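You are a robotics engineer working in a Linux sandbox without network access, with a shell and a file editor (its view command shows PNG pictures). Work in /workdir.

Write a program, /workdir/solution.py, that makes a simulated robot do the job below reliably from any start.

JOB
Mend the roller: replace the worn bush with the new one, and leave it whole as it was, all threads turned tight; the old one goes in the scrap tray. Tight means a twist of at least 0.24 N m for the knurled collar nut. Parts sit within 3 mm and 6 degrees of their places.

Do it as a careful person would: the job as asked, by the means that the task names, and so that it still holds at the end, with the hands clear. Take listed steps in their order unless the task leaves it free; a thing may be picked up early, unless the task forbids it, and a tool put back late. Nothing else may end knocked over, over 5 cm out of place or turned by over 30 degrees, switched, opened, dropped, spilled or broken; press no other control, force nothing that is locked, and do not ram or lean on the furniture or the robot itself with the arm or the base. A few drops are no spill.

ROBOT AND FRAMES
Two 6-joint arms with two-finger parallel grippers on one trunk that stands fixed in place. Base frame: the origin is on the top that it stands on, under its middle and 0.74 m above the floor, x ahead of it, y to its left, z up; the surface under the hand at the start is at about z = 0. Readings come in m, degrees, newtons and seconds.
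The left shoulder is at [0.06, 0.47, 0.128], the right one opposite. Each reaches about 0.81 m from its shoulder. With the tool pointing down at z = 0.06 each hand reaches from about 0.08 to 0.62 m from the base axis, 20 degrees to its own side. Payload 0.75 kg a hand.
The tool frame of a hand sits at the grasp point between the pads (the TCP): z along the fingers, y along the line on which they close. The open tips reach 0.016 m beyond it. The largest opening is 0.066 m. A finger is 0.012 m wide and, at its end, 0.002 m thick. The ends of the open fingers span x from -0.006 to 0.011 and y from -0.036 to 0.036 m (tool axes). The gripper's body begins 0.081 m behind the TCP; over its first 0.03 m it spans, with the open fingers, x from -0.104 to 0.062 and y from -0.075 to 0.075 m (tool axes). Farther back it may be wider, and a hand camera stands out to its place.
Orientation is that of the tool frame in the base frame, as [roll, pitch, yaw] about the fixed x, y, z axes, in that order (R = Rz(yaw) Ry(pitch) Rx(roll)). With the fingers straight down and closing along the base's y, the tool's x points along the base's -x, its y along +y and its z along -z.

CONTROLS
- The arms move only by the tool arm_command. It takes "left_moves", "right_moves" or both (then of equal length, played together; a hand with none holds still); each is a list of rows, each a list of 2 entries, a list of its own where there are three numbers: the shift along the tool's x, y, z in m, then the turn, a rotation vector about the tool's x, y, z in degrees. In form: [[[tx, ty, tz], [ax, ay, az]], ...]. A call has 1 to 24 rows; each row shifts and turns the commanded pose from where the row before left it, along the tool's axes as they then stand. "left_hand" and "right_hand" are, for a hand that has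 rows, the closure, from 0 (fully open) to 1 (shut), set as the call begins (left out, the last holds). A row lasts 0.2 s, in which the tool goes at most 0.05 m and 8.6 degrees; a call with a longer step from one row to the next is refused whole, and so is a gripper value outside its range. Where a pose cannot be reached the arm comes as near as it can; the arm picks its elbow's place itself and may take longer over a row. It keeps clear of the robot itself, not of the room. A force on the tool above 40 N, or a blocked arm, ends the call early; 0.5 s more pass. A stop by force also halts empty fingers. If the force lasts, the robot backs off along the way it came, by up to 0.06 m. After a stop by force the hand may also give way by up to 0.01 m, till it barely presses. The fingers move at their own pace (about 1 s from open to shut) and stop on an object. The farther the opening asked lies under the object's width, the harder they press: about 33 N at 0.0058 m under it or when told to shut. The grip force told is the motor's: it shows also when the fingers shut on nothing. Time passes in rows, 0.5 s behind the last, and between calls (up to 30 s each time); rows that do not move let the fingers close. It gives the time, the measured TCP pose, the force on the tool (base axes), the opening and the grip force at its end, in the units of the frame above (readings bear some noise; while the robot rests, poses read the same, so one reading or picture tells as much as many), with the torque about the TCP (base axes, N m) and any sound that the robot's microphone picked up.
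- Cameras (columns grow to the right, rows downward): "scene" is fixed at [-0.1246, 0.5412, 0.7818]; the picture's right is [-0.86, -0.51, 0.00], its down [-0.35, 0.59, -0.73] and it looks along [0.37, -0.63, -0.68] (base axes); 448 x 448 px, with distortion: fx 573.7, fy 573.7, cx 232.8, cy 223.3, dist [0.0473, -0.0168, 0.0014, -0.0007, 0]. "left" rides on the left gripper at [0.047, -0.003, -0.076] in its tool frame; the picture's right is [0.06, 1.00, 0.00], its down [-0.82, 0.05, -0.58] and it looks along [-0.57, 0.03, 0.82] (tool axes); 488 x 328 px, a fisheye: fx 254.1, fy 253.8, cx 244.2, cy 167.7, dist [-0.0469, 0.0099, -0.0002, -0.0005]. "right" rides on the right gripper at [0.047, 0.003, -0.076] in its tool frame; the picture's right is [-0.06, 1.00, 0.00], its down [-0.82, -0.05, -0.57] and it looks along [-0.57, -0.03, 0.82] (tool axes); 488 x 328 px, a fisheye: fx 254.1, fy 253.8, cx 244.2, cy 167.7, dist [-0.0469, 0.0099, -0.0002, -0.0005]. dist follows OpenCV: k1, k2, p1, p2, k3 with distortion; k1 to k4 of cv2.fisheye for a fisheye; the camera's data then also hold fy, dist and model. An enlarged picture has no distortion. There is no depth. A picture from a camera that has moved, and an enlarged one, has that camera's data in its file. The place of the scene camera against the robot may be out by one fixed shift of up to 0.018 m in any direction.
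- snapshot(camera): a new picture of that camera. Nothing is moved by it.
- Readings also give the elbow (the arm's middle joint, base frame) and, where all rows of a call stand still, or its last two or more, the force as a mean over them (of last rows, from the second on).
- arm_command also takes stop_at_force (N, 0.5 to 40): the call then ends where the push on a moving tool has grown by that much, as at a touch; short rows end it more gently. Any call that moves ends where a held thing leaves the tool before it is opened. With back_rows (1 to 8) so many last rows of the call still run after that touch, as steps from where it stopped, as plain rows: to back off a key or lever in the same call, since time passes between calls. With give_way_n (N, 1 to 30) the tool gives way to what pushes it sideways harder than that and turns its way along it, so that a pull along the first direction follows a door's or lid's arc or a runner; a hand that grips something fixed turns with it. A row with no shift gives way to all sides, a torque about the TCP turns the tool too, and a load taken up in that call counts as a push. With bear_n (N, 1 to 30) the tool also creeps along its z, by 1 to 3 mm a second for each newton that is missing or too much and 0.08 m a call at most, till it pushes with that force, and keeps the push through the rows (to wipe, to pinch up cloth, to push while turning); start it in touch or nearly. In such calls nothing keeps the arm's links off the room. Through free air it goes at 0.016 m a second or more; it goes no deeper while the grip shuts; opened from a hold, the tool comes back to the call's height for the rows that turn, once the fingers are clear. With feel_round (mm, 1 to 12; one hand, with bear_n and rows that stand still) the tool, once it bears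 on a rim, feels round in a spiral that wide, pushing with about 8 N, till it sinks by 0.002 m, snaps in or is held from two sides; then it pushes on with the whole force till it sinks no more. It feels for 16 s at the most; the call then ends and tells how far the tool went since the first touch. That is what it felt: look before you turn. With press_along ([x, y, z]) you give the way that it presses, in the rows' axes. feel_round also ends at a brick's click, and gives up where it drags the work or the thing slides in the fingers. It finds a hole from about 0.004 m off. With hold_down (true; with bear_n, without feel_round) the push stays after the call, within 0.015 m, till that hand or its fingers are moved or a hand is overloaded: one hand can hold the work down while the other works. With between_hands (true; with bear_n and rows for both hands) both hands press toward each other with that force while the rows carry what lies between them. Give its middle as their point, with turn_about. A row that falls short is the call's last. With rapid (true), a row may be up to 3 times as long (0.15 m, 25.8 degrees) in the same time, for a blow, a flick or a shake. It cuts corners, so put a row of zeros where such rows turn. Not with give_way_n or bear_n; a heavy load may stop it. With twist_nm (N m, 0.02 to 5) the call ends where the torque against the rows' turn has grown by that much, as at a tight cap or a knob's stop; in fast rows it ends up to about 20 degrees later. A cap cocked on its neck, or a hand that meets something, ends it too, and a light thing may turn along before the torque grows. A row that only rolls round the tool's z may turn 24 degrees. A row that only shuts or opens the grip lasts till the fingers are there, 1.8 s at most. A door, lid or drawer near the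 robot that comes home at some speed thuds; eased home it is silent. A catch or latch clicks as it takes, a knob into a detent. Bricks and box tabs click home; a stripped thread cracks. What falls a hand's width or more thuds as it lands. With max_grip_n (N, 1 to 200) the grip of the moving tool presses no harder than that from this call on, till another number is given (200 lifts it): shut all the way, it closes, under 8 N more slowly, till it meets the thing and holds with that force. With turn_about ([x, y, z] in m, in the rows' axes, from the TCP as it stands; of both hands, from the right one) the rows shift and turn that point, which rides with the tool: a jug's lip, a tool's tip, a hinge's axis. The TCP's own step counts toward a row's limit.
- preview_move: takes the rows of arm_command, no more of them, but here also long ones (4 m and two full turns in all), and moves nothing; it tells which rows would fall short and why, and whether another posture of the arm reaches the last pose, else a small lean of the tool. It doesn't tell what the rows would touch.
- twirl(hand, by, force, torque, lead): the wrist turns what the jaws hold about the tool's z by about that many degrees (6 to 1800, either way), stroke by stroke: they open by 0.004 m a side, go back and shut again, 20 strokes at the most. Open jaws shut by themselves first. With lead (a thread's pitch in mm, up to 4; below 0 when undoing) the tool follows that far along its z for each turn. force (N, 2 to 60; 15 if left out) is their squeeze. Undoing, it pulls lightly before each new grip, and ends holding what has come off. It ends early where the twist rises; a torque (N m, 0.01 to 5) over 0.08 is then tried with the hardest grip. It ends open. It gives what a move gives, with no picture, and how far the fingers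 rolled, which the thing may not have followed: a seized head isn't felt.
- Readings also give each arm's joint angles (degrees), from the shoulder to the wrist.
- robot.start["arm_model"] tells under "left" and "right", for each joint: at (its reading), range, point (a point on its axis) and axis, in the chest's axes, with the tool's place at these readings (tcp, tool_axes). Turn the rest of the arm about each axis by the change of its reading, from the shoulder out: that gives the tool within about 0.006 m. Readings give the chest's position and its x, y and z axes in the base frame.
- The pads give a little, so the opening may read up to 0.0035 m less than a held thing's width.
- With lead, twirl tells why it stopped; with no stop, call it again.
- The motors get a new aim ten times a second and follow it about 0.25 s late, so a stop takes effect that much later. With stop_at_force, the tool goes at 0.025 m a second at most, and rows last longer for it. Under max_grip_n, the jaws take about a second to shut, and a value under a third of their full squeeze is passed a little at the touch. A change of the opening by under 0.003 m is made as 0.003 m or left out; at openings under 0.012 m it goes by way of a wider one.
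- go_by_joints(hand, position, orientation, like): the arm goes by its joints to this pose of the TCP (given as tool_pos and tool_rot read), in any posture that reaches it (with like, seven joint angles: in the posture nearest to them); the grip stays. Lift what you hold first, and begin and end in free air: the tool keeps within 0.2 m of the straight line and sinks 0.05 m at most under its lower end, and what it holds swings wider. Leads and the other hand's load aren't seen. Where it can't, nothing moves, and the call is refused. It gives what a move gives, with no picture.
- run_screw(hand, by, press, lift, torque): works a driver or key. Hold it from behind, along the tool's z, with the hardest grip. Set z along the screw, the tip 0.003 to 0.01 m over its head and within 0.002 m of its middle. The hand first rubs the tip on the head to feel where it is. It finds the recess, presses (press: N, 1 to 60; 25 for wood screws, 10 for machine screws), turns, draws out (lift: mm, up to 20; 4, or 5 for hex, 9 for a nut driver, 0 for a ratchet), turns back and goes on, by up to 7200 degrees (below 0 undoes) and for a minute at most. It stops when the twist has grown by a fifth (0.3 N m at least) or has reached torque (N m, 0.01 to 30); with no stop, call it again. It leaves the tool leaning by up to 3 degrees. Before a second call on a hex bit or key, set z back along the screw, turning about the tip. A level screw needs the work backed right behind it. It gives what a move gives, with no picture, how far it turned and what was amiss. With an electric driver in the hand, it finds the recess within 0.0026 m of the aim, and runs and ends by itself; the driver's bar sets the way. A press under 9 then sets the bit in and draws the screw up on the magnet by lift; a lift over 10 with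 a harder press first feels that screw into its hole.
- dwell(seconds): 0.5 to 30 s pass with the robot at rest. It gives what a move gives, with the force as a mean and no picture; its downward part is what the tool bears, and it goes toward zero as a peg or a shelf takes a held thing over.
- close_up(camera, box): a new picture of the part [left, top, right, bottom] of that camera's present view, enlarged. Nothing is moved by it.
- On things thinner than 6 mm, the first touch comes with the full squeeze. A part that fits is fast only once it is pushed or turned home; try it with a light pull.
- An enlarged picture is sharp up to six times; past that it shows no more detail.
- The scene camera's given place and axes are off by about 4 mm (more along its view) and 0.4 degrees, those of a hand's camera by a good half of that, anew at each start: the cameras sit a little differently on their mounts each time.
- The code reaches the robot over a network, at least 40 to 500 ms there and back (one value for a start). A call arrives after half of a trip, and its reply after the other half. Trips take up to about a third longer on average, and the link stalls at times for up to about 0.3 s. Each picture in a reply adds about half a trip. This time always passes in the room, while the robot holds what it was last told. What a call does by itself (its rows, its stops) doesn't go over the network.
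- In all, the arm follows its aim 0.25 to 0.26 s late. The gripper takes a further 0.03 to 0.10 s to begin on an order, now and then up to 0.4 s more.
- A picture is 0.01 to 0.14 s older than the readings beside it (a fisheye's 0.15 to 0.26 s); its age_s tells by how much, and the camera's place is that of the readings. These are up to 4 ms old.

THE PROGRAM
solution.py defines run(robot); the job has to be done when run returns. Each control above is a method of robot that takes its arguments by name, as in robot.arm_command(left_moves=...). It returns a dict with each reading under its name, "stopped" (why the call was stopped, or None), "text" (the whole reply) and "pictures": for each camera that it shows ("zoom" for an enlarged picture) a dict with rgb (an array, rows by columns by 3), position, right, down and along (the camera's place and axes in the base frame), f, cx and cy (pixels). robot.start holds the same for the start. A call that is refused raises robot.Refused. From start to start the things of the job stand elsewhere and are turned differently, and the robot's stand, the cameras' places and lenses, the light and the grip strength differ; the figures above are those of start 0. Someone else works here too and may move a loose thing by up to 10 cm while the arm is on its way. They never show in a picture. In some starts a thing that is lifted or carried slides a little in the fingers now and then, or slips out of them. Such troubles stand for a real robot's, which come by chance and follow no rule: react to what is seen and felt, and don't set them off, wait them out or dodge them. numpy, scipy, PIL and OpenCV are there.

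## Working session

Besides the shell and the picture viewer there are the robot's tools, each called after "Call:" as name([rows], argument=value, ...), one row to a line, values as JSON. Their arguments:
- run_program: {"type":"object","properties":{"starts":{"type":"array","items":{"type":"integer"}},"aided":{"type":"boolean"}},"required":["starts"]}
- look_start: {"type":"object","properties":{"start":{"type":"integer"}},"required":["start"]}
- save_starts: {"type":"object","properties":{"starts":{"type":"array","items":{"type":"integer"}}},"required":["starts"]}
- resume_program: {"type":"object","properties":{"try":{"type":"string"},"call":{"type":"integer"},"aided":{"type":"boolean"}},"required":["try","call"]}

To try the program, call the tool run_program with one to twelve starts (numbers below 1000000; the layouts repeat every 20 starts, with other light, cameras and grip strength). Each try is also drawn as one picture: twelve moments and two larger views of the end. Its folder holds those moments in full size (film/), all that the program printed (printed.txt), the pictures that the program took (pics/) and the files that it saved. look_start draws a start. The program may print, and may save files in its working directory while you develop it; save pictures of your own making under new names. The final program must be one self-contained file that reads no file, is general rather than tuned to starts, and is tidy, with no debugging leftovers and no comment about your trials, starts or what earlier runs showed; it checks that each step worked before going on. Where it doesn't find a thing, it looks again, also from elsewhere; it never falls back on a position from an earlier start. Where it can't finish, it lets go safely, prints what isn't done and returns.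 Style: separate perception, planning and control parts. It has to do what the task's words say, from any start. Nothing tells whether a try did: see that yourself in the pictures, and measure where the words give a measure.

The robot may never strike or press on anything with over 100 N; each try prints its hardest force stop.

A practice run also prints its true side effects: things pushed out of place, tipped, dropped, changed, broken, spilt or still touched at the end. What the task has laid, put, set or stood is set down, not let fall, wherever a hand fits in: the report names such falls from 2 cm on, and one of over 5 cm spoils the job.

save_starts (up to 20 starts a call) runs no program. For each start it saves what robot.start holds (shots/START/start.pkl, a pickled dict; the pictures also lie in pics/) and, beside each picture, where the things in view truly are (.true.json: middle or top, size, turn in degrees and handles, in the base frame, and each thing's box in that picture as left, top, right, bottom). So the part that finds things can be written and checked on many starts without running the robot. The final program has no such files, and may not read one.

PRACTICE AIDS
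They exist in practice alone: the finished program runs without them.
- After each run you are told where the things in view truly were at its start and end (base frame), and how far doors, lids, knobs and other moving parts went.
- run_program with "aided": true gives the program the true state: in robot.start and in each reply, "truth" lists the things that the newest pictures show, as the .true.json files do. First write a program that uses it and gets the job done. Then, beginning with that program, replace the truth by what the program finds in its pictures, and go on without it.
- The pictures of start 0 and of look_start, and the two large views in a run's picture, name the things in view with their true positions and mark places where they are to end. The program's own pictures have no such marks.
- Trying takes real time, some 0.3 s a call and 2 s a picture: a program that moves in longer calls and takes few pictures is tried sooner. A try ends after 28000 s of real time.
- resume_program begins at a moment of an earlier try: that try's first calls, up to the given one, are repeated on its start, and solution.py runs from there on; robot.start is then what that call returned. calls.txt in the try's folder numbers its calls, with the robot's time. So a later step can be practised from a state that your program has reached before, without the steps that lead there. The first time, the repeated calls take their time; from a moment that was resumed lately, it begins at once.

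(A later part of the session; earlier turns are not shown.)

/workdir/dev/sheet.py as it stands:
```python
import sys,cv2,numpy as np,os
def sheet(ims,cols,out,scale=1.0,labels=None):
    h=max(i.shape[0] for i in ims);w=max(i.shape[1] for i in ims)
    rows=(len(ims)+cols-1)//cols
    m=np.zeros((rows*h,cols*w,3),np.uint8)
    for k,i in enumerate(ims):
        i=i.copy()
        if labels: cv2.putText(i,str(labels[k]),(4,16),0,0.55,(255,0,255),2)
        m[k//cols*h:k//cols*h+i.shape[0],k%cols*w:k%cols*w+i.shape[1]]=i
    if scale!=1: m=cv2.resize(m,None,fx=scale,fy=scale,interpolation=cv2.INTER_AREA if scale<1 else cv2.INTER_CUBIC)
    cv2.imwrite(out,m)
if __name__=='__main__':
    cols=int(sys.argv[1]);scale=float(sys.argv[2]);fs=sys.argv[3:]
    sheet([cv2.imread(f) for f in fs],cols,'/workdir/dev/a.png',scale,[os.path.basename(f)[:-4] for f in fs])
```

```bash
cd /workdir; sed -n 1,330p src/f_job.py
```

```text
# ---------------------------------------------------------------------------------------------
# Handling: seeing, planning and moving put together
# ---------------------------------------------------------------------------------------------

class Handler:
    """Looks about the bench, and takes loose parts up and sets them down."""

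    def __init__(self, robot):
        self.robot = robot
        self.left, self.right = self.arms = [Arm(robot, side) for side in ("left", "right")]
        self.bench = self.scene_camera = self.sought = None
        self.lost, self.examined = {}, []

    # Looking

    def picture(self, camera):
        return View(self.robot.snapshot(camera=camera)["pictures"][camera])

    def look(self, arm):
        """A picture from the hand; the roller in it sharpens the arm's calibration, and a held part is measured."""
        view, calibration = self.picture(arm.side), arm.calibration
        q = arm.chain.joints(view.given @ inv(arm.given_mount), arm.q)
        first = calibration.sighted_at is None
        if first:
            calibration.mount = fit_mount(view, arm.given_mount, arm.opening)[0]
        view.camera = calibration.eye()
        view.hide_fingers(view.camera, arm.opening)
        clear = view.clear.copy()
        if arm.part is not None:
            held, score = measure_held(view, arm.part, arm.held)
            arm.held = held if score > FAINT and between_pads(arm.part, held) else arm.held
            note("held", arm, score)
            view.hide(apply(arm.held, arm.part.hull(0.002)))
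        camera, slopes = calibration.expect(q)
        freedom = np.linalg.cholesky(slopes @ calibration.cover @ slopes.T)
        solids = self.bench.stack_solids()
        fit = fit_edges(view, lambda eye: roller_edges(eye, solids), lambda x: inv(self.bench.roller) @ nudged(camera, freedom @ x),
                        np.ones(6), (12, 8, 5, 3, 2) if calibration.sightings else (30, 20, 14, 8, 5, 3, 2))
        if fit.share > 0.45 and fit.count > 25:
            calibration.learn(q, slopes, nudged(camera, freedom @ fit.x), freedom @ np.linalg.inv(fit.weight) @ freedom.T)
        view.camera, view.clear = calibration.camera(q), clear
        note("look", self, arm, view, camera, fit)
        return view

    def look_at(self, arm, target, yaw, height, aside=0.0):
        self.travel(arm, self.bench.lookout(arm.chain, target, yaw, height, arm.points(), aside))
        return self.look(arm)

    def overview(self):
        """The fixed camera's picture, with both arms out of its way."""
        for arm in self.arms:
            self.rest(arm)
        view = self.picture("scene")
        view.camera = self.scene_camera
        return view

    def views_round(self, near):
        """Views from more and more places, beginning over the point where something was last known to be."""
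        arm = self.arm_for(near, self.left)
        self.wake(arm)
        for yaw in (0, 110, -110):
            yield self.look_at(arm, near, yaw * DEG, 0.17)
        yield self.overview()
        for spot in sorted(grid((-0.15, 0.45), (-0.33, 0.33), 0.15) * [1, 1.1, 0] + [0, 0.03, 0], key=lambda p: distance(p, near)):
            if self.bench.from_leaflet(spot) > 0 and self.bench.from_edge(spot) > 0:
                arm = self.arm_for(spot, self.left if spot[1] > -0.05 else self.right)
                self.wake(arm)
                yield self.look_at(arm, spot, 0.0, 0.2)

    def wake(self, arm):
        """Let an arm that has hardly seen the roller learn where its hand is; gives the views that it took."""
        stands = [(-0.04, 0.3, 45), (0, 0.24, -60), (0, 0.22, 0), (-0.06, 0.19, 90), (0.03, 0.26, 20), (-0.03, 0.24, -30)]
        views, side = [], np.sign(arm.chain.shoulder[1])
        for ahead, height, yaw in stands:
            if arm.calibration.sightings >= 4:
                return views
            views.append(self.look_at(arm, self.bench.on_pin(0) + [ahead, 0.04 * side, 0], -side * yaw * DEG, height))
        if arm.calibration.sightings < 2:
            raise Trouble(f"the {arm.side} hand's camera does not make out the roller")
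        return views

    def survey(self):
        """Find the roller, and what else stands on the table."""
        for arm in self.arms:
            arm.go(pose(facing(0), arm.chain.within_reach(np.array([*arm.pose[:2, 3], max(0.31, arm.pose[2, 3])]))))
        for back in (0.0, 0.1, 0.2):
            for arm in self.arms:
                arm.go(arm.chain.moved(arm.rest_pose, arm.rest_pose[:3, 3] + [-back, np.sign(arm.rest_pose[1, 3]) * 1.5 * back, 0]))
            scene = self.picture("scene")
            roller, share = locate_roller(scene)
            if share > 0.4:
                break
        else:
            raise Trouble("the roller is not in sight")
        self.scene_camera = scene.camera
        self.bench = bench = Bench(roller, [arm.chain.shoulder for arm in self.arms])
        views = [scene] + self.wake(self.left)
        bench.mast = apply(self.left.calibration.base(self.left.calibration.x), np.zeros(3)) * [1, 1, 0]
        leaflet, score = search_leaflet(views, (bench.from_roller(TABLE) > 0.01) & (TABLE[..., 0] > 0.1))
        note("leaflet", leaflet, score)
        if score > 0.3:
            bench.leaflet = leaflet
        if not self.spot_tray(views):
            self.find_tray(bench.on_pin(0) * [1, -1, 0])
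        place, score = best_match(search_standing(view, NEW_BUSH, bench) for view in views)
        note("bush", place, score)
        if score > CLEAR:
            bench.places[NEW_BUSH] = place
        else:
            self.lost[NEW_BUSH] = bench.on_pin(0) - [0, 0.15, 0]

    def spot_tray(self, views):
        """Note where the tray is, if one of the views shows it."""
        bench = self.bench
        free = (bench.from_roller(TABLE) > 0.01) & (bench.from_leaflet(TABLE) > 0.02) & (bench.from_edge(TABLE) > 0)
        tray, score = best_match(search_tray(view, free, bench.tray) for view in views)
        note("tray", tray, score)
        if score > 0.45:
            bench.tray = tray
        return score > 0.45

    def find_tray(self, near):
        if not any(self.spot_tray([view]) for view in self.views_round(near)):
            raise Trouble("the scrap tray is nowhere in sight")

    def spot(self, view, part):
        """Look for a loose part where it should be, and round about; tells whether it is still there."""
        bench = self.bench
        expected = bench.places.pop(part)
        place, score = refine_anyhow(view, part, expected, 0.015)
        note("spot", part, place, score)
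        if score < (CLEAR if lean(place) < 0.15 else FAINT):
            place, score = search_standing(view, part, bench)
            note("search", part, place, score)
            if score < SURE or distance(place[:3, 3], expected[:3, 3]) > 0.2:
                self.lost[part] = part.middle(expected)
                return False
        bench.places[part] = part.turned_up(place, UP)
        return distance(part.middle(place), part.middle(expected)) < 0.012

    def examine(self, part, near):
        """Look closely, from two sides, at what may be a lost part; tells whether it is."""
        arm = self.arm_for(near, self.left)
        self.wake(arm)
        views = [self.look_at(arm, near, arm.chain.bearing(near) + yaw * DEG, near[2] + 0.1, 0.06) for yaw in (100, 0)]
        place, score = fit_fallen(views, part, near, self.bench)
        note("examined", part, place, score)
        if score > POSSIBLE:
            self.bench.places[part] = part.turned_up(place, UP)
        return score > POSSIBLE

    def search(self, part, near):
        """Look for a lost part all over the table, beginning at a point; tells whether it was found."""
        for view in self.views_round(near):
            guesses = [guess for guess in search_fallen(view, part, self.bench) if guess[1] > FAINT]
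            for middle, score in sorted(guesses, key=lambda guess: 0.4 * distance(guess[0], near) - guess[1])[:2]:
                note("guess", part, middle, score)
                if sum(distance(middle, other) < 0.015 for other in self.examined) < 2:
                    self.examined.append(middle)
                    if self.examine(part, middle):
                        return True
        return False

    # Moving about

    def arm_for(self, point, liked):
        """The liked arm if it reaches there, or else the one that reaches best."""
        spare = lambda arm: arm.chain.spare_reach(point * [1, 1, 0] + UP * 0.09)
        return liked if spare(liked) > 0 else max(self.arms, key=spare)

    def go_round(self, arm, goal):
        for stop in self.bench.way(arm.chain, arm.pose, goal, arm.points()) if self.bench else [goal]:
            if arm.miss(stop) > 0.003:
                arm.go(stop)

    def rest(self, arm):
        if arm.miss(arm.rest_pose) > 0.1:
            self.go_round(arm, arm.rest_pose)

    def travel(self, arm, goal):
        """Go round whatever is in the way to a pose, with the other hand out of the way."""
        self.rest(self.right if arm is self.left else self.left)
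        self.go_round(arm, goal)

    def withdraw(self, arm, rise):
        """Raise the hand straight up, bring it upright and, if it is empty, open it wide."""
        arm.go(arm.chain.moved(arm.pose, arm.pose[:3, 3] + UP * rise), pace=0.01)
        if lean(arm.pose) > 0.2:
            arm.go(upright(arm.pose))
        if arm.part is None and arm.opening < WIDEST - 0.003:
            arm.grip(WIDEST)

    # Taking and setting down

    def seize(self, arm, part, place):
        """Shut the fingers on a part that is at this pose; tells whether they hold it."""
        arm.grip(0)
        if arm.grips(part, inv(arm.pose) @ place):
            arm.part, arm.held = part, inv(arm.pose) @ place
            arm.held[1, 3] -= part.middle(arm.held)[1]
        return arm.part is not None

    def let_go(self, arm):
        arm.part = None
        arm.grip(min(arm.opening + 0.017, WIDEST))

    def pick_up(self, arm, part):
        """Take a loose part, unless it turns out to be somewhere else."""
        bench = self.bench
        self.wake(arm)
        self.sought = part
        grasp = bench.grasp(arm.chain, part).pose
        self.travel(arm, arm.chain.moved(upright(grasp), grasp[:3, 3] + UP * HOVER))
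        if not self.spot(self.look(arm), part):
            return
        place, (grasp, _, opening) = bench.places[part], bench.grasp(arm.chain, part)
        if arm.miss(upright(raised(grasp, HOVER))) > 0.025:
            self.travel(arm, upright(raised(grasp, HOVER)))
        if lean(grasp) > 0.1:
            arm.go(raised(grasp, HOVER))
        arm.settle(above(grasp, part.extent(place)[1] + 0.008), 0.002, grip=opening)
        arm.go(raised(grasp, 0.002), pace=0.006)
        arm.settle(grasp, 0.001, tries=4)
        if not self.seize(arm, part, place):
            raise Trouble(f"the fingers missed the {part.name}")
        del bench.places[part]
        self.examined.clear()
        self.withdraw(arm, HOVER)

    def stand(self, arm, goal, deepest):
        """Lower the held part till it stands; goal() is the hand's pose for that, given how the part is held."""
        if not arm.touch_down(goal(), deepest):
            self.look(arm)
            if abs(arm.pose[2, 3] - goal()[2, 3]) > 0.004:
                raise Trouble(f"the {arm.part.name} finds nothing to stand on")

    def lower_onto(self, arm, spot, yaw, deepest):
        """Stand the held part on a spot under the hand, let go and see that it stays."""
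        part, bench = arm.part, self.bench
        there = lambda: setting(part, arm.held, spot, yaw)
        if lean(there()) > 0.2:
            arm.go(raised(there(), HOVER))
        arm.settle(raised(there(), 0.025), 0.003)
        self.look(arm)
        self.stand(arm, there, deepest)
        note("touch", arm.pose[2, 3] - there()[2, 3])
        place = arm.pose @ arm.held
        R = max(part.postures(), key=lambda R: abs(R[:, 2] @ place[:3, 2]) if part.reversible else R[:, 2] @ place[:3, 2])
        bench.places[part] = part.resting(bench.on_ground(part.middle(place)), R)
        self.let_go(arm)
        self.withdraw(arm, HOVER)
        self.spot(self.look(arm), part)

    def set_down(self, arm, taker, near, avoid=()):
        """Set the held part down on a bare spot near a point, where the taker can take it up again."""
        part, bench = arm.part, self.bench
        spot, yaw = bench.parking(arm.chain, part, arm.held, taker.chain, near, avoid)
        view = self.look_at(arm, spot, yaw, 0.13, aside=0.09)
        view.hide(apply(arm.pose @ arm.held, part.hull(0.003)))
        note("bare", view, spot, part)
        if not is_bare(view, spot, part.radius + 0.012):
            bench.unusable.append(spot)
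            return
        self.travel(arm, above(upright(raised(setting(part, arm.held, spot, yaw), HOVER)), HOVER))
        self.lower_onto(arm, spot, yaw, 0.012)


# ---------------------------------------------------------------------------------------------
# The job
# ---------------------------------------------------------------------------------------------

ASKED_TWIST, AIMED_TWIST = 0.24, 0.40  # N m beyond the wrist's own friction
MOST_ASKEW = 18 * DEG  # how far from upright a part may be in the fingers to go on the pin
MOST_STEPS, MOST_REPEATS = 90, 4


class Job(Handler):
    """Mends the roller, working out each next step from where the parts are."""

    def __init__(self, robot):
        super().__init__(robot)
        self.home = set()
        self.laid_in_tray = self.needs_new_grip = False
        self.handover = None

    # On the pin

    def pin_heading(self, part):
        at = lambda yaw: holding(part, raised(self.bench.roller, part.seat), yaw)
        return heading(self.bench.best_heading(self.left.chain, at, opening_for(part), ["pin"])[0])

    def see_on_pin(self, view, part, least):
        """Note how the part sits on the pin, or is caught askew on it, if the view shows it there."""
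        bench = self.bench
        place, score = find_on_pin(view, part, bench.roller, part.seat - 0.002, PIN_TOP + 0.002)
        if score < SURE:
            askew, match = recognise(view, part, raised(bench.roller, part.mouths[-1]), 0.01)
            place, score = (askew, match) if match > max(score + 0.03, (GOOD + SURE) / 2) else (place, score)
        note("height", part, place, score)
        if score > least:
            bench.stack[part] = place
        return score > least

    def give_up_for_lost(self, part):
        self.bench.stack.pop(part, None)
        self.lost[part] = self.bench.on_pin(0)
        raise Trouble(f"the {part.name} is not where it should be on the pin")

    def look_on_pin(self, part):
        """The height of a part's foot on the pin."""
        if not self.see_on_pin(self.look(self.left), part, CLEAR):
            self.give_up_for_lost(part)
        return self.bench.stack[part][2, 3]

    def reach_round(self, part, yaw):
        """Bring the open fingers round the uppermost part on the pin."""
        arm = self.left
        grasp = holding(part, self.bench.stack[part], yaw)
        clear = above(grasp, PIN_TOP + 0.02)
        self.travel(arm, clear)
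        self.look(arm)
        arm.settle(clear, 0.002, grip=opening_for(part))
        arm.go(raised(grasp, 0.004), pace=0.008)
        arm.settle(grasp, 0.0012, tries=3)

    def grip_on_pin(self, part, yaw):
        self.left.settle(holding(part, self.bench.stack[part], yaw), 0.0009, tries=4)
        if not self.seize(self.left, part, self.bench.stack[part]):
```

```bash
cd /workdir; sed -n 331,630p src/f_job.py
```

```text
            self.give_up_for_lost(part)

    def lift_off(self, part):
        """Draw the held part up off the pin."""
        arm = self.left
        del self.bench.stack[part]
        self.home.discard(part)
        start = arm.pose
        for extra in (0.0, 0.005, 0.01):
            arm.go(raised(start, PIN_TOP + 0.012 + extra - (start @ arm.held)[2, 3]), pace=0.006, free=False)
            self.look(arm)
            if (arm.pose @ arm.held)[2, 3] > PIN_TOP + 0.005:
                return
        self.bench.stack[part] = arm.pose @ arm.held
        raise Trouble(f"the {part.name} does not come off")

    def take_off(self, part):
        yaw = self.pin_heading(part)
        self.reach_round(part, yaw)
        self.look(self.left)
        self.grip_on_pin(part, yaw)
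        self.lift_off(part)

    def comes_up(self):
        """Whether the gripped part follows a light pull."""
        arm = self.left
        start = arm.pose
        for rise, least in ((0.004, 0.0008), (0.007, 0.003)):
            arm.go(raised(start, rise), pace=0.004, free=False)
            if arm.pose[2, 3] - start[2, 3] < least:
                arm.go(start, free=False)
                return False
        return True

    def unscrew(self):
        arm = self.left
        first, last = self.bench.stroke(arm.chain)
        self.reach_round(NUT, first)
        for _ in range(int(12 * 2 * np.pi / (last - first))):
            height = self.look_on_pin(NUT) + PITCH * (last - first) / (2 * np.pi)
            self.grip_on_pin(NUT, first)
            arm.roll(last - first)
            if height > THREAD_TOP - 0.0005 and self.comes_up():
                return self.lift_off(NUT)
            self.let_go(arm)
            arm.roll(first - last)
        raise Trouble("the nut does not come off")

    def enter(self, at, mouth, depth):
        """Line the held part up over a close fit and lower it that far in; at(height) is the hand's pose for it.

        A part that has stopped on the rim is felt in, and so is the sleeve, which has hardly any lead-in.
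        """
        arm = self.left
        is_in = lambda: arm.pose[2, 3] < at(mouth - depth)[2, 3] + 0.0035
        for attempt in range(5):
            if is_in():
                return
            arm.go(at(mouth + 0.006), pace=0.006, free=False)
            self.look(arm)
            arm.settle(at(mouth + 0.003), 0.0007)
            if attempt or arm.part is SLEEVE:
                arm.feel_in()
            else:
                arm.go(at(mouth - depth), pace=0.002, free=False)
            note("entered", arm, at(mouth - depth))
        if not is_in():
            raise Trouble(f"the {arm.part.name} does not go on the pin")

    def slide_on(self, part, yaw, rest):
        """Lower the held part down the pin till it stands, which should be with its foot at the height rest."""
        arm = self.left
        at = lambda height: threading(part, arm.held, self.bench.on_pin(height), yaw)
        self.travel(arm, at(PIN_TOP + 0.02))
        self.look(arm)
        if abs(righting(part, arm.held)) > MOST_ASKEW:
            raise Trouble(f"the {part.name} has swung round in the fingers")
        arm.settle(at(PIN_TOP + 0.008), 0.0015)
        for mouth in part.mouths:
            self.enter(at, mouth, min(0.007, mouth - rest))
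        self.stand(arm, lambda: at(rest), 0.006)
        note("seat", arm, at(rest))
        if arm.pose[2, 3] > at(rest)[2, 3] + 0.008:
            raise Trouble(f"the {part.name} sticks on the pin")

    def press_home(self):
        """Push the held cap down till it snaps on."""
        arm = self.left
        start = arm.pose
        for depth in np.arange(1, 3.6, 0.5) * arm.give:
            if "snap" in arm.sounds or arm.force[2] > 30:
                break
            arm.go(raised(start, -depth), pace=0.002, free=False)
        note("cap", arm)
        if "snap" not in arm.sounds and self.comes_up():
            raise Trouble("the cap does not snap on")

    def put_on(self, part):
        """Put the held part on the pin, and see that it sits as it should."""
        arm = self.left
        arm.sounds = ""
        if part is NUT:
            self.slide_on(NUT, self.bench.stroke(arm.chain)[1], THREAD_TOP)
        else:
            self.slide_on(part, self.pin_heading(part), part.seat)
        if part is CAP:
            self.press_home()
        self.bench.stack[part] = felt = part.turned_up(arm.pose @ arm.held, UP)
        self.let_go(arm)
        self.withdraw(arm, 0.15 - arm.pose[2, 3])
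        if min(self.look_on_pin(part), felt[2, 3]) < part.seat + 0.003 and part is not NUT:
            self.home.add(part)

    def tighten(self, friction):
        """Turn the gripped nut on in small steps; gives the greatest twist that it took."""
        arm, most = self.left, 0.0
        for _ in range(20):
            arm.roll(-2.5 * DEG, 1.25 * DEG)
            most = max(most, arm.twist - friction)
            note("twist", arm)
            if most > AIMED_TWIST or abs(arm.chain.roll(arm.pose)) > MOST_ROLL + 5 * DEG:
                break
        return most

    def screw_on(self):
        """Run the nut down its thread, stroke by stroke, and turn it tight."""
        arm = self.left
        last, first = self.bench.stroke(arm.chain)
        stroke, drag, firm, jams = first - last - 15 * DEG, [], 0, 0
        self.reach_round(NUT, first)
        for _ in range(int(14 * 2 * np.pi / stroke)):
            height, start = self.look_on_pin(NUT), arm.q[5]
            self.grip_on_pin(NUT, first)
            arm.go(raised(arm.pose, -0.002), free=False)
            ending = height - PITCH * stroke / (2 * np.pi) < NUT.seat + 0.002
            if not firm and arm.roll(-stroke, (6 if ending else 15) * DEG, twist_nm=0.15):
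                drag.append(arm.twist)
                note("twist", arm)
            elif ending:
                twist = self.tighten(np.median(drag) if len(drag) > 2 else 0.06)
                firm = firm + 1 if twist > ASKED_TWIST + 0.03 else 0
                if twist > AIMED_TWIST or firm > 2:
                    self.home.add(NUT)
            else:
                jams += 1
            self.let_go(arm)
            if NUT in self.home or jams > 2:
                break
            arm.roll((start - arm.q[5]) * arm.chain.roll_sense)
        self.withdraw(arm, 0.15 - arm.pose[2, 3])
        if NUT not in self.home:
            self.unscrew()
        elif self.look_on_pin(NUT) > NUT.seat + 0.004:
            self.home.remove(NUT)
            raise Trouble("the nut is tight above its seat")

    # The tray

    def scrap(self, arm):
        """Set the held bush down in the tray, unless the tray turns out to be somewhere else."""
        bench = self.bench
        middle = lambda: bench.on_ground(bench.tray[:3, 3])
        at = lambda yaw: setting(WORN_BUSH, arm.held, middle(), yaw)
        best_yaw = lambda: heading(bench.best_heading(arm.chain, at, opening_for(WORN_BUSH), [])[0])
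        expected = middle()
        if not self.spot_tray([self.look_at(arm, expected, best_yaw(), 0.17, aside=0.07)]):
            self.find_tray(expected)
        elif distance(middle(), expected) < 0.035:
            yaw = best_yaw()
            self.travel(arm, upright(raised(at(yaw), HOVER)))
            self.lower_onto(arm, middle(), yaw, 0.015)
            self.laid_in_tray = True

    # The order of work

    def deliver(self, arm):
        """Take the held part to where it is wanted next."""
        part, bench = arm.part, self.bench
        if part is WORN_BUSH and self.arm_for(bench.tray[:3, 3], arm) is arm:
            self.scrap(arm)
        elif part is WORN_BUSH or arm is self.right:
            self.set_down(arm, self.right if arm is self.left else self.left, self.handover)
        elif WORN_BUSH in bench.stack:
            self.set_down(arm, arm, bench.on_pin(0) + [-0.1, 0.06, 0], [self.handover])
        elif self.needs_new_grip or abs(righting(part, arm.held)) > MOST_ASKEW:
            self.set_down(arm, arm, arm.pose[:3, 3])
        else:
            self.put_on(part)

    def find(self, part):
        """Look for a part that is not where it was, on the pin and all over the table."""
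        bench, near = self.bench, self.lost[part]
        comes_next = part in (AS_FOUND[len(bench.stack) % 5], MENDED[len(bench.stack) % 5])
        on_pin = comes_next and distance(near, bench.on_pin(0)) < 0.2
        if on_pin and self.see_on_pin(self.look_at(self.left, bench.on_pin(0), 0.0, 0.16), part, GOOD):
            if part not in (NUT, CAP) and bench.stack[part][2, 3] < part.seat + 0.004:
                self.home.add(part)
        elif not self.search(part, near):
            self.examined.clear()
            raise Trouble(f"the {part.name} is nowhere in sight")
        del self.lost[part]

    def advance(self):
        """Do the next step; tells whether there was one."""
        if self.handover is None:
            self.survey()
            self.handover = self.bench.free_spots(WORN_BUSH, [arm.chain for arm in self.arms], self.bench.on_pin(0))[0]
        bench, self.sought = self.bench, None
        holder = next((arm for arm in self.arms if arm.part is not None), None)
        self.needs_new_grip &= holder is not None
        top = next(reversed(bench.stack), None)
        worn = bench.places.get(WORN_BUSH)
        if holder is not None:
            self.deliver(holder)
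        elif self.lost:
            self.find(next(iter(self.lost)))
        elif WORN_BUSH in bench.stack:
            self.unscrew() if top is NUT else self.take_off(top)
        elif not (self.laid_in_tray and bench.in_tray(WORN_BUSH.middle(worn))):
            self.pick_up(self.arm_for(worn[:3, 3], self.arm_for(bench.tray[:3, 3], self.right)), WORN_BUSH)
        elif top is not None and top not in self.home:
            self.screw_on() if top is NUT else self.take_off(top)
        elif top is not CAP:
            part = MENDED[len(bench.stack)]
            self.pick_up(self.arm_for(bench.places[part][:3, 3], self.left), part)
        else:
            return False
        return True

    def recover(self, trouble):
        """Strike a dropped part off the books, and get the hands clear."""
        bench = self.bench
        if isinstance(trouble, Slip):
            note("slip", self, trouble)
            bench.stack.pop(trouble.part, None)
            self.lost[trouble.part] = trouble.near
        elif bench is not None and self.sought in bench.places:
            self.lost[self.sought] = self.sought.middle(bench.places.pop(self.sought))
            self.laid_in_tray |= self.sought is WORN_BUSH and bool(bench.in_tray(self.lost[WORN_BUSH]))
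        for arm in self.arms:
            if arm.part is None or arm.part in bench.stack:
                self.let_go(arm)
            self.withdraw(arm, max(0.16 - arm.pose[2, 3], 0))
            if arm.part is None and not isinstance(trouble, Slip):
                self.rest(arm)
        self.needs_new_grip = self.left.part is not None

    def undone(self):
        """What is left of the job."""
        if self.bench is None:
            return ["everything"]
        worn = self.bench.places.get(WORN_BUSH)
        scrapped = worn is not None and self.bench.in_tray(WORN_BUSH.middle(worn))
        return ["scrapping the worn bush"] * (not scrapped) + [f"fitting the {part.name}" for part in MENDED if part not in self.home]

    def mend(self):
        trouble, troubles = None, Counter()
        for _ in range(MOST_STEPS):
            try:
                if trouble is not None:
                    self.recover(trouble)
                    trouble = None
                if not self.advance():
                    return
            except Trouble as error:
                print(f"Trouble: {error}.")
                note("TROUBLE", error)
                trouble = error
                troubles[str(error)] += 1
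                if troubles[str(error)] >= MOST_REPEATS:
                    raise

    def finish(self):
        """Leave the hands empty and clear of everything."""
        for arm in self.arms:
            for _ in range(5):
                if arm.part is not None and arm.part not in self.bench.stack:
                    self.set_down(arm, arm, arm.pose[:3, 3])
            if arm.part is None or arm.part in self.bench.stack:
                self.let_go(arm)
            if arm.pose[2, 3] < 0.15:
                self.withdraw(arm, 0.16 - arm.pose[2, 3])
            self.rest(arm)


def run(robot):
    job = Job(robot)
    for step in (job.mend, job.finish):
        try:
            step()
        except Trouble as trouble:
            print(f"Stopped: {trouble}.")
    left = job.undone()
    print("Not done: " + ", ".join(left) + "." if left else "The roller is mended and the worn bush is in the scrap tray.")
```

```bash
cd /workdir; cat src/e_arm.py; cat dev/note.py dev/ff.py
```

```text
# ---------------------------------------------------------------------------------------------
# Control
# ---------------------------------------------------------------------------------------------

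STILL = [[0, 0, 0], [0, 0, 0]]
MOST_ROLL, MOST_SWING = 157 * DEG, 165 * DEG


class Slip(Trouble):
    """A hand has lost what it held."""

    def __init__(self, arm, part):
        super().__init__(f"the {part.name} slipped from the {arm.side} hand")
        self.part, self.near = part, (arm.pose[:3, 3] + arm.came_from) / 2


class Chain:
    """An arm's kinematics."""

    def __init__(self, start, side):
        model = start["arm_model"][side]
        chest = pose(from_axes(start["chest axes"]), start["chest position"])
        self.live = [i for i, axis in enumerate(model["axis"]) if np.linalg.norm(axis) > 0.5]
        self.at = np.radians(model["at"])[self.live]
        self.limits = np.radians(model["range"])[self.live]
        self.axes = unit(np.array(model["axis"])[self.live] @ chest[:3, :3].T)
        self.points = apply(chest, np.array(model["point"])[self.live])
        self.tool_at = chest @ pose(from_axes(model["tool_axes"]), model["tcp"])
        self.shoulder, elbow, wrist = self.points[[1, 2, 4]]
        self.span = np.linalg.norm(elbow - self.shoulder) + np.linalg.norm(wrist - elbow) - 0.025
        upper, fore = unit([elbow - self.shoulder, wrist - elbow])
        self.straight_elbow = self.at[2] - np.arctan2(np.cross(upper, fore) @ self.axes[2], upper @ fore)
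        self.hand_length = np.linalg.norm(self.tool_at[:3, 3] - wrist)
        self.roll_sense = -np.sign(self.axes[5] @ self.tool_at[:3, 2])

    def bearing(self, position):
        return np.arctan2(*(position - self.shoulder)[1::-1])

    def roll(self, T):
        """How far the wrist is turned from the middle of its range, with the hand pointing down at T."""
        return wrap(heading(T) - self.bearing(T[:3, 3]))

    def spin(self, a, b):
        """The turn about the vertical that takes the hand from a to b within its wrist's range."""
        return self.roll(b) - self.roll(a) + wrap(self.bearing(b[:3, 3]) - self.bearing(a[:3, 3]))

    def moved(self, T, position):
        """The pose within reach that is nearest the position and has the wrist as it is at T."""
        position = self.within_reach(np.array(position))
        return pose(turn(UP * (self.bearing(position) - self.bearing(T[:3, 3]))) @ T[:3, :3], position)

    def spare_reach(self, positions):
        """How much farther the arm could comfortably stretch, with the fingers pointing down."""
        return self.span - np.linalg.norm(positions + UP * self.hand_length - self.shoulder, axis=-1)

    def within_reach(self, position):
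        """The position, drawn in toward the shoulder's upright axis as far as needed."""
        out = (position - self.shoulder) * [1, 1, 0]
        rise = position[2] + self.hand_length - self.shoulder[2]
        return position - unit(out) * max(np.linalg.norm(out) - np.sqrt(self.span**2 - rise**2), 0)

    def allows(self, q, margin=0.0):
        return np.all((q > self.limits[:, 0] + margin) & (q < self.limits[:, 1] - margin))

    def reaches(self, T):
        """Whether the hand gets to T with the joints well within their ranges and the wrist well bent."""
        if lean(T) < 0.1:
            return abs(self.roll(T)) <= MOST_ROLL and abs(self.bearing(T[:3, 3])) <= MOST_SWING
        swing = self.bearing(T[:3, 3]) * self.axes[0, 2]
        q = self.joints(T, np.array([swing, 20 * DEG, 90 * DEG, 0, 70 * DEG, self.roll(T) * self.roll_sense]))
        return np.abs(gap(self.tool(q), T)).max() < 1e-4 and self.allows(q, 12 * DEG) and q[2] > 25 * DEG and q[4] > 25 * DEG

    def frames(self, q):
        """The tool's pose and each joint's axis and point at the joint angles q."""
        T, axes, points = np.eye(4), [], []
        for axis, point, angle in zip(self.axes, self.points, q - self.at):
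            axes.append(T[:3, :3] @ axis)
            points.append(apply(T, point))
            R = turn(axis * angle)
            T = T @ pose(R, point - R @ point)
        return T @ self.tool_at, np.array(axes), np.array(points)

    def tool(self, q):
        return self.frames(q)[0]

    def joints(self, T, q):
        """The joint angles near q that put the tool at T, or as near to it as they can."""
        q = np.r_[q[:2], max(q[2], self.straight_elbow + 5 * DEG), q[3:]]
        for _ in range(40):
            now, axes, points = self.frames(q)
            miss = gap(now, T)
            if np.abs(miss).max() < 1e-6:
                break
            J = np.c_[np.cross(axes, now[:3, 3] - points), axes].T
            step = np.linalg.solve(J.T @ J + 1e-5 * np.eye(6), J.T @ miss)
            q = q + step * min(1.0, 0.4 / max(np.abs(step).max(), 1e-9))
        return q


class Calibration:
    """Where a hand truly is at given joint readings, learned from its sightings of the roller.

    A Kalman filter holds joint offsets, a shift of the arm's base, a nudge of the camera's mount,
    and a local error that fades with the distance from the last sighting.
    """

    LOCAL = np.r_[[0.001] * 3, [0.25 * DEG] * 3]
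    SPREAD = np.r_[[3 * DEG] * 6, 0.012, 0.012, 0.004, [0.5 * DEG] * 3, [0.0003] * 3, [0.15 * DEG] * 3, LOCAL]

    def __init__(self, chain, mount):
        self.chain, self.mount = chain, mount
        self.x, self.cover = np.zeros(24), np.diag(self.SPREAD**2)
        self.sighted_at, self.sightings = None, 0

    def fade(self, q):
        if self.sighted_at is None:
            return 0.0
        return np.exp(-np.linalg.norm((q - self.sighted_at) * [2.5, 2.5, 2.5, 1, 1, 0.6]))

    def base(self, x):
        shoulder = pose(p=self.chain.shoulder)
        return nudged(shoulder, x[6:12]) @ inv(shoulder)

    def tool(self, q, x=None):
        x = self.x if x is None else x
        return nudged(self.base(x) @ self.chain.tool(q + x[:6]), x[18:] * self.fade(q))

    def eye(self, x=None):
        """The camera's pose in the tool frame."""
        return nudged(self.mount, (self.x if x is None else x)[12:18])

    def camera(self, q, x=None):
        return self.tool(q, x) @ self.eye(x)

    def joints(self, T, q):
        for _ in range(2):
            plain = inv(self.base(self.x)) @ nudged(T, -self.x[18:] * self.fade(q))
            q = self.chain.joints(plain, q + self.x[:6]) - self.x[:6]
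        return q

    def expect(self, q):
        """Move the filter on to q; gives the camera's pose and how it hangs on the parameters."""
        keep = np.r_[np.ones(18), np.full(6, 0.97 * self.fade(q))]
        self.x, self.sighted_at = self.x * keep, q
        self.cover = self.cover * np.outer(keep, keep) + np.diag((1 - keep**2) * self.SPREAD**2)
        camera = self.camera(q)
        return camera, np.array([gap(camera, self.camera(q, self.x + 1e-6 * e)) / 1e-6 for e in np.eye(24)]).T

    def learn(self, q, slopes, camera, cover):
        """Take in that the camera is at this pose, with this remaining covariance."""
        before = slopes @ self.cover @ slopes.T
        gain = self.cover @ slopes.T @ np.linalg.inv(before)
        for _ in range(4):
            self.x = self.x + gain @ gap(self.camera(q), camera)
        self.cover = self.cover - gain @ (before - cover) @ gain.T
        self.sightings += 1


class Arm:
    """Moves one hand to true poses, making up for the play that friction gives each joint."""

    def __init__(self, robot, side):
        self.robot, self.side = robot, side
        self.chain = Chain(robot.start, side)
        self.take(robot.start)
        self.aim = self.q
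        self.play = np.ones(6)
        self.doubt = np.tile(np.diag([(0.4 * DEG) ** 2, 0.3**2]), (6, 1, 1))
        self.given_mount = inv(self.read) @ View(robot.start["pictures"][side]).given
        self.calibration = Calibration(self.chain, self.given_mount)
        self.part = self.held = None
        self.rest_pose = pose(facing(0), self.chain.shoulder * [1, 0.9, 0] + [0.19, 0, 0.33])
        self.came_from, self.sounds = self.pose[:3, 3], ""

    def take(self, reply):
        self.reply = reply
        reading = lambda name: np.array(reply[f"{self.side}_{name}"], float)
        self.read = pose(Rotation.from_euler("xyz", reading("tool_rot"), degrees=True).as_matrix(), reading("tool_pos"))
        self.q = self.chain.joints(self.read, np.radians(reading("joint angles"))[self.chain.live])
        self.opening, self.force, self.twist = float(reading("opening")), reading("wrist_force"), reading("torque")[2]

    @property
    def pose(self):
        return self.calibration.tool(self.q)

    def points(self):
        """Points over the hand and what it holds, in the tool frame."""
        return np.vstack([hand_points(self.opening)] + ([] if self.part is None else [apply(self.held, self.part.hull())]))

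    def band(self, q):
        """How far each joint usually trails its aim."""
        reach = np.linalg.norm((self.chain.tool(q)[:3, 3] - self.chain.shoulder)[:2])
        return np.array([0.18, 0.2 + 2.0 * reach, 0.42, 0.2, 0.26, 0.2]) * DEG

    def play_rows(self, rows, aim, grip=None, **options):
        """Send rows that end at the joint aim; tells whether all of them ran."""
        options[f"{self.side}_moves"], self.came_from = rows, self.pose[:3, 3]
        if grip is not None:
            options[f"{self.side}_hand"] = float(np.clip(1 - grip / WIDEST, 0, 1))
        try:
            self.take(self.robot.arm_command(**options))
        except self.robot.Refused as refusal:
            raise Trouble(f"a move of the {self.side} arm was refused: {refusal}") from refusal
        self.aim = aim
        self.sounds += str(self.reply.get("heard", ""))
        if self.reply["stopped"]:
            self.forget_aim()
        if self.part is not None and ("left the tool" in str(self.reply["stopped"]) or not self.grips(self.part, self.held)):
            part, self.part = self.part, None
            raise Slip(self, part)
        return not self.reply["stopped"]

    def send(self, aims, **options):
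        """Pass through these joint aims, in rows and calls no longer than the robot takes."""
        step = lambda a, b: gap(np.eye(4), inv(self.chain.tool(a)) @ self.chain.tool(b))
        stops = [self.aim]
        for a, b in zip([self.aim] + aims, aims):
            count = int(np.linalg.norm(step(a, b).reshape(2, 3) / [[0.045], [8 * DEG]], axis=1).max()) + 1
            stops += [a + (b - a) * k / count for k in range(1, count + 1)]
        rows = [(step(a, b).reshape(2, 3) / [[1], [DEG]]).tolist() for a, b in zip(stops, stops[1:])]
        return all(self.play_rows(rows[i:i + 24], stops[i + len(rows[i:i + 24])], **options) for i in range(0, len(rows), 24))

    def roll(self, angle, step=20 * DEG, **options):
        """Turn the wrist alone, anticlockwise as seen from above; tells whether it turned all the way."""
        calls = int(np.ceil(abs(angle) / step / 23))
        count = int(np.ceil(abs(angle) / step / calls))
        rows = [[[0, 0, 0], [0, 0, -angle / calls / count / DEG]]] * count + [STILL]
        return all(self.play_rows(rows, self.aim + np.eye(6)[5] * self.chain.roll_sense * angle / calls, **options) for _ in range(calls))

    def grips(self, part, held):
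        least, most = (part.height, part.height) if endwise(held) else (part.width, 2 * part.radius)
        return least - 0.005 < self.opening < most + 0.003

    def forget_aim(self):
        self.aim = self.q
        self.doubt[:, 0, 0] += (0.5 * DEG) ** 2

    def route(self, T, pace):
        """Joint angles along the straight way to T."""
        start = self.pose
        spin = self.chain.spin(start, T)
        rest = gap(pose(turn(UP * spin) @ start[:3, :3], start[:3, 3]), T)
        count = int(np.ceil(max(np.linalg.norm(rest[:3]) / pace, (abs(spin) + np.linalg.norm(rest[3:])) / (6.5 * DEG), 1)))
        way = [self.q]
        for t in np.arange(1, count + 1) / count:
            way.append(self.calibration.joints(between(start, T, t, spin), way[-1]))
        return way

    def follow(self, way, free=True, **options):
        """Lead each joint along the way by its play, and learn that play from where the joint ends."""
        band = self.band(way[-1])
        lead, sense, aims = self.aim - way[0], np.zeros(6), []
        for before, q in zip(way, way[1:]):
            moving = np.abs(q - before) > 0.05 * DEG / (len(way) - 1)
            sense = np.where(moving, np.sign(q - before), sense)
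            lead = np.where(moving, sense * self.play * self.band(q), lead)
            if not aims:
                aims.append(before + np.where(moving, 0.8 * lead, lead))
            aims.append(q + lead)
        rest = way[-1] + np.where(sense == 0, lead, 0.3 * lead)
        if not self.send(aims + [aims[-1]] * 2 + [rest], **options):
            return False
        self.doubt[:, 0, 0] += (0.05 * DEG + 0.03 * np.abs(way[-1] - way[0]).max()) ** 2
        self.doubt[:, 1, 1] += 0.03**2
        if free:
            slope = np.c_[np.abs(sense), sense * band]
            spread = np.einsum("jab,jb->ja", self.doubt, slope)
            gain = spread / (np.sum(slope * spread, 1) + (0.05 * DEG) ** 2)[:, None]
            self.doubt -= gain[:, :, None] * spread[:, None, :]
            shift, growth = gain.T * (way[-1] - self.q)
            self.aim, self.play = self.aim - shift, np.clip(self.play + growth, 0.3, 2.0)
        return True

    def go(self, T, pace=0.03, free=True, **options):
        """One straight move to T. Unless it is meant to be free of contact, it tells whether it ran to its end."""
        for _ in range(8):
            way = self.route(T, pace)
            if not self.chain.allows(way[-1]):
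                raise Trouble(f"a pose is out of the {self.side} arm's range")
            ran = self.follow(way[:20], free, **options)
            if free and not ran:
                raise Trouble(f"the {self.side} arm was stopped on its way")
            if self.miss(self.calibration.tool(way[:20][-1])) > 0.06 and ran:
                self.forget_aim()
                raise Trouble(f"the {self.side} arm did not follow")
            if len(way) <= 20 or not ran:
                break
        return ran

    def miss(self, T):
        error = gap(self.pose, T)
        return np.linalg.norm(error[:3]) + 0.04 * np.linalg.norm(error[3:])

    def settle(self, T, within=0.001, tries=6, **options):
        """Go to T and correct till the hand is that near to it."""
        for _ in range(tries):
            if self.miss(T) < within:
                break
            self.go(T, **options)
        if self.miss(T) > within + 0.006:
            raise Trouble(f"something is in the way of the {self.side} hand")

    @property
    def give(self):
        """How far the arm yields to about 10 N from below."""
        return np.clip(0.04 * distance(self.pose[:3, 3], self.chain.shoulder) ** 2, 0.002, 0.0065)

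    def touch_down(self, T, deepest):
        """Lower the hand toward T, and past it if need be, and tell whether what it holds is felt to stand."""
        if self.pose[2, 3] > T[2, 3] + 0.006 and not self.go(raised(T, 0.005), pace=0.005, free=False):
            return False
        unloaded, step = self.force[2], max(self.give / 2, 0.0015)
        for depth in np.arange(self.give / 2, deepest + 2 * self.give, step):
            before = self.pose[2, 3]
            if not self.go(raised(T, -depth), pace=0.002, free=False):
                break
            lag, push = self.pose[2, 3] - T[2, 3] + depth, self.force[2] - unloaded
            note("push", depth, lag, before - self.pose[2, 3], push, self.give)
            halted = before - self.pose[2, 3] < 0.4 * step and (lag > self.give or push > 5)
            if halted or push > 9 and lag > 0.3 * self.give:
                return True
        return False

    def feel_in(self):
        """Bear straight down with the held part and feel round till it sinks in."""
        self.play_rows([STILL] * 3, self.aim, bear_n=5, feel_round=3, press_along=(-UP @ self.pose[:3, :3]).tolist())
        self.forget_aim()

    def grip(self, opening):
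        """Open or shut the fingers, and stop pressing on anything."""
        self.send([self.q], grip=opening)


import pickle,traceback,time as _time
np.set_printoptions(suppress=True,precision=1,linewidth=200)
LOG=[];LINES=[]
def say(*a): LINES.append(' '.join(str(x) for x in a))
def _truth(arm,name):
    t=[x for x in arm.reply.get('truth',[]) if name.split()[-1] in x['name'].split() and (name.split()[-1]!='bush' or x['name']==name) and (name!='thrust collar' or x['name']==name)]
    return [(x['centre'],x['tilt']) for x in t[:1]]
def note(kind,*a):
    if kind=='look':
        job,arm,view,camera,fit=a;cal=arm.calibration;g=gap(camera@inv(cal.eye()),view.camera@inv(cal.eye()))
        say('  look',len(LOG),arm.side,'t',arm.reply['time'],'fix',g[:3]*1000,round(fit.share,2),fit.count,'at',(inv(job.bench.roller)@arm.pose)[:3,3]*1000,round(wrap(heading(arm.pose))/DEG))
        LOG.append(dict(pic=job.robot.last_picture,camera=view.camera,eye=cal.eye(),tool=view.camera@inv(cal.eye()),opening=arm.opening,roller=job.bench.roller,part=arm.part and arm.part.name,held=arm.held,side=arm.side,truth=job.robot.last_truth,places={p.name:T for p,T in job.bench.places.items()},stack=[p.name for p in job.bench.stack],tray=job.bench.tray,leaflet=job.bench.leaflet,mast=job.bench.mast))
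    elif kind=='held': arm=a[0];say('  held',arm.part.name,arm.held[:3,3]*1000,arm.held[:2,2]/DEG,round(a[1],2),arm.opening)
    elif kind in('leaflet','tray','bush'): say(kind,None if a[0] is None else (a[0][:3,3]*1000,round(np.degrees(np.arctan2(a[0][1,0],a[0][0,0])))),round(a[1],2))
    elif kind in('spot','search','height'): say('  '+kind,a[0].name,None if a[1] is None else (a[1][:3,3]*1000,a[1][:3,2]) if a[1][2,2]<.99 else a[1][:3,3]*1000,round(a[2],2))
    elif kind=='guess': say('  guess',a[0].name,a[1]*1000,round(a[2],2))
    elif kind=='examined':
        T=a[1];say('  examined',a[0].name,a[0].middle(T)*1000,'tilt %.0f dir %.0f'%(np.degrees(np.arccos(np.clip(T[2,2],-1,1))),np.degrees(np.arctan2(T[1,2],T[0,2]))),round(a[2],2),'truth',[(x['centre'],x.get('tilt'),x.get('yaw')) for x in LOG[-1]['truth'] or [] if x['name'].endswith(a[0].name)][:1])
    elif kind in('mouth','entered','seat'): g=gap(a[1],a[0].pose);say('  '+kind,g[:3]*1000,g[3:]/DEG,a[0].force)
    elif kind=='roll': arm=a[0];say('  roll',round((arm.q[5]-a[1])/DEG,1),arm.reply[arm.side+'_torque'],arm.force,round(arm.pose[2,3]*1000,1),arm.reply['stopped'])
    elif kind=='slip':
        job,tr=a;part=tr.part;r2=job.robot.snapshot(camera='scene');r=job.robot.snapshot(camera='left')
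        f=lambda r:[(x['centre'],x.get('tilt')) for x in r.get('truth',[]) if x['name'].endswith(part.name)][:1]
        m='SLIP %s near %s truth %s'%(part.name,tr.near*1000,f(r) or f(r2));say(m);print(m)
    elif kind=='push': say('  push depth %.1f lag %.1f moved %.1f F %.1f give %.1f'%(a[0]*1e3,a[1]*1e3,a[2]*1e3,a[3],a[4]*1e3))
    elif kind=='twist': say('  twist',round(a[0].q[5]/DEG,1),a[0].twist,round(a[0].force[2]))
    elif kind=='bare':
        view,spot,part=a;radius=part.radius+.012;sh=grid((-radius,radius),(-radius,radius),0.003);px=view.project(spot+sh[np.linalg.norm(sh,axis=1)<radius])
        say('  bare',spot*1000,'seen %.2f other %.2f'%(view.shows(px).mean(),np.mean(view.shows(px)&~is_wood(view.sample(px,view.tints)))))
    elif kind=='cap': say('  cap',a[0].force,a[0].sounds)
    elif kind=='touch': say('  touch',round(a[0]*1000,1))
    elif kind=='roller': say('roller',round(a[0],2),round(a[1].share,2),a[1].count)
    else: say(kind,*a)
class Spy:
    def __init__(s,robot): s.r=robot;s.start=robot.start;s.Refused=robot.Refused;s.n=0;s.last_truth=None
    def __getattr__(s,name):
        def call(**kw):
            r=getattr(s.r,name)(**kw);s.n+=1
            if name=='snapshot':
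                s.last_picture=r['pictures'][kw['camera']];s.last_truth=r.get('truth')
                if kw['camera']=='scene': SCENES.append(s.last_picture)
            extra=[l for l in r['text'].split('\n') if not l.startswith(('left','right','chest','time','stops so far')) and l.strip()] if name!='snapshot' else []
            if extra: say('  !',s.n,name,extra)
            return r
        return call
SCENES=[]
def _wrap(name):
    f=getattr(Job,name)
    def g(self,*a,**k):
        say(name,*[getattr(x,'name',getattr(x,'side',x*1000 if isinstance(x,np.ndarray) and x.ndim==1 else '')) for x in a],'call',self.robot.n);return f(self,*a,**k)
    setattr(Job,name,g)
for _n in ('set_down','pick_up','take_off','unscrew','put_on','screw_on','scrap','find','recover'):
    if hasattr(Job,_n): _wrap(_n)
_run=run
def run(robot):
    t=_time.process_time()
    try: _run(Spy(robot))
    except BaseException as e:
        say(traceback.format_exc());print('FAILED',repr(e)[:300])
    t0=[(x['name'],x['centre'][:2],x['yaw']) for x in robot.start.get('truth',[]) if 'centre' in x and x['name'] in('roller leaflet','scrap tray')];say('truth',t0)
    pickle.dump((LOG,SCENES),open('log.pkl','wb'));open('notes.txt','w').write('\n'.join(LINES)+'\n')
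    print('cpu',round(_time.process_time()-t),'pics',len(LOG))
from lib import *
def bench_of(l):
    st=pickle.load(open('/workdir/shots/0/start.pkl','rb'))
    b=Bench(l['roller'],[Chain(st,s).shoulder for s in('left','right')]);b.tray=l['tray'];b.leaflet=l['leaflet'];b.mast=l['mast']
    N={p.name:p for p in AS_FOUND+[NEW_BUSH]}
    b.stack={N[n]:raised(b.roller,N[n].seat) for n in l['stack']};b.places={N[n]:T for n,T in l['places'].items()}
    return b
def v_of(l):
    v=View(l['pic']);v.camera=l['eye'];v.hide_fingers(l['eye'],l['opening']);v.camera=l['camera'];return v
def desc(part,T,s): return '%s tilt %.0f dir %.0f score %.2f'%(part.middle(T)*1000,np.degrees(np.arccos(np.clip(T[2,2],-1,1))),np.degrees(np.arctan2(T[1,2],T[0,2])),s)
def draw(v,part,T,s=1.5):
    im=bgr(v,s);dots(im,v.project(apply(T,part_edges(part,(inv(T)@v.camera)[:3,3]).points)),s,(0,255,0),.6);return im
if __name__=='__main__':
    ims=[]
    LOG,_=pickle.load(open('/workdir/runs/025_start5/log.pkl','rb'));b=bench_of(LOG[41])
    t=time.time();G=search_fallen(v_of(LOG[41]),WORN_BUSH,b);print(time.time()-t)
    for g in sorted(G,key=lambda g:-g[1])[:4]: print(desc(WORN_BUSH,*g))
    V=[v_of(LOG[i]) for i in (41,43)]
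    t=time.time();T,s=fit_fallen(V,WORN_BUSH,np.array([.31,.085,.03]),b);print(time.time()-t,desc(WORN_BUSH,T,s))
    ims+=[draw(v,WORN_BUSH,T) for v in V]
    LOG,_=pickle.load(open('/workdir/runs/025_start4/log.pkl','rb'))
    L=open('/workdir/runs/025_start4/notes.txt').read().split('SLIP steel')[1].split('\n');i=[int(l.split()[1]) for l in L if l.startswith('  look')][1]
    b=bench_of(LOG[i]);G=search_fallen(v_of(LOG[i]),SLEEVE,b)
    for g in sorted(G,key=lambda g:-g[1])[:4]: print(desc(SLEEVE,*g))
    V=[v_of(LOG[k]) for k in (i-1,i)]
    T,s=fit_fallen(V,SLEEVE,np.array([.07,.19,.03]),b);print(desc(SLEEVE,T,s))
    ims+=[draw(v,SLEEVE,T) for v in V]
    cv2.imwrite('a.png',np.vstack([np.hstack(ims[:2]),np.hstack(ims[2:])]))
```

```bash
cd /workdir; ls runs | tail -30; ls shots | head -50; cat dev/lib.py; head -12 runs/034_start128/notes.txt | cut -c1-200
```

```text
030_start110
030_start113
030_start115
030_start9
031_start105
031_start108
031_start112
032_start105
032_start108
032_start112
033_start116
033_start117
033_start118
033_start119
033_start120
033_start121
033_start122
033_start123
033_start124
033_start125
033_start126
033_start127
034_start128
034_start129
034_start130
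034_start131
034_start132
034_start133
034_start134
034_start135
0
1
10
11
12
13
14
15
16
17
18
19
2
3
4
5
6
7
8
9
import sys,time,json,pickle,glob;sys.path.insert(0,'/workdir/dev')
exec(''.join(open(f).read() for f in sorted(glob.glob('/workdir/src/[a-f]_*.py'))))
from sheet import sheet
np.set_printoptions(suppress=True,precision=2,linewidth=200)
def view_of(l):
    v=View(l['pic']);v.camera=l['camera'];return v
def bgr(v,s=1): return cv2.resize(np.ascontiguousarray(v.rgb[...,::-1]).astype(np.uint8),None,fx=s,fy=s,interpolation=cv2.INTER_CUBIC)
def dots(im,px,s=1,c=(255,0,255),r=1):
    for p in px.reshape(-1,2):
        if np.abs(p).max()<5000: cv2.circle(im,tuple(np.round(((p+.5)*s-.5)*8).astype(int).tolist()),int(r*8),c,-1,cv2.LINE_AA,3)
def rectify(v,origin,u,w,ru,rw,res=0.0001):
    a,b=np.meshgrid(np.arange(*ru,res),np.arange(rw[1],rw[0],-res))
    P=np.asarray(origin)+a[...,None]*np.asarray(u)+b[...,None]*np.asarray(w)
    return np.ascontiguousarray(v.sample(v.project(P))[...,::-1]).astype(np.uint8)
def note(*a): pass
roller 0.41 0.43 109
  look 0 left t 15.9 fix [-0.5  0.5  1.3] 0.8 188 at [ 43.5 -39.9 302.3] -45
  look 1 left t 21.8 fix [-2.8  0.5 -0.9] 0.93 135 at [  1.3 -39.5 237.2] 60
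  look 2 left t 26.1 fix [ 1.1 -0.6  0.7] 0.71 122 at [ -0.4 -40.7 220.5] 0
  look 3 left t 31.6 fix [ 1.   0.1 -0.5] 0.69 140 at [ 59.4 -39.1 191. ] -90
leaflet (array([430., 250.,   0.]), -3) 1.05
tray (array([ 306.3, -200.6,    0. ]), 88) 1.21
bush (array([285.1,  42.4,  -0.1]), 0) 0.74
take_off grease nipple cap call 13
  look 4 left t 41.1 fix [ 0.1 -0.6 -0.4] 0.77 119 at [ -4.1   0.6 149.1] 0
  look 5 left t 46.9 fix [ 0.4 -0.5 -0. ] 0.75 83 at [ -3.9   0.8 124.6] 0
TROUBLE the grease nipple cap is not where it should be on the pin
```

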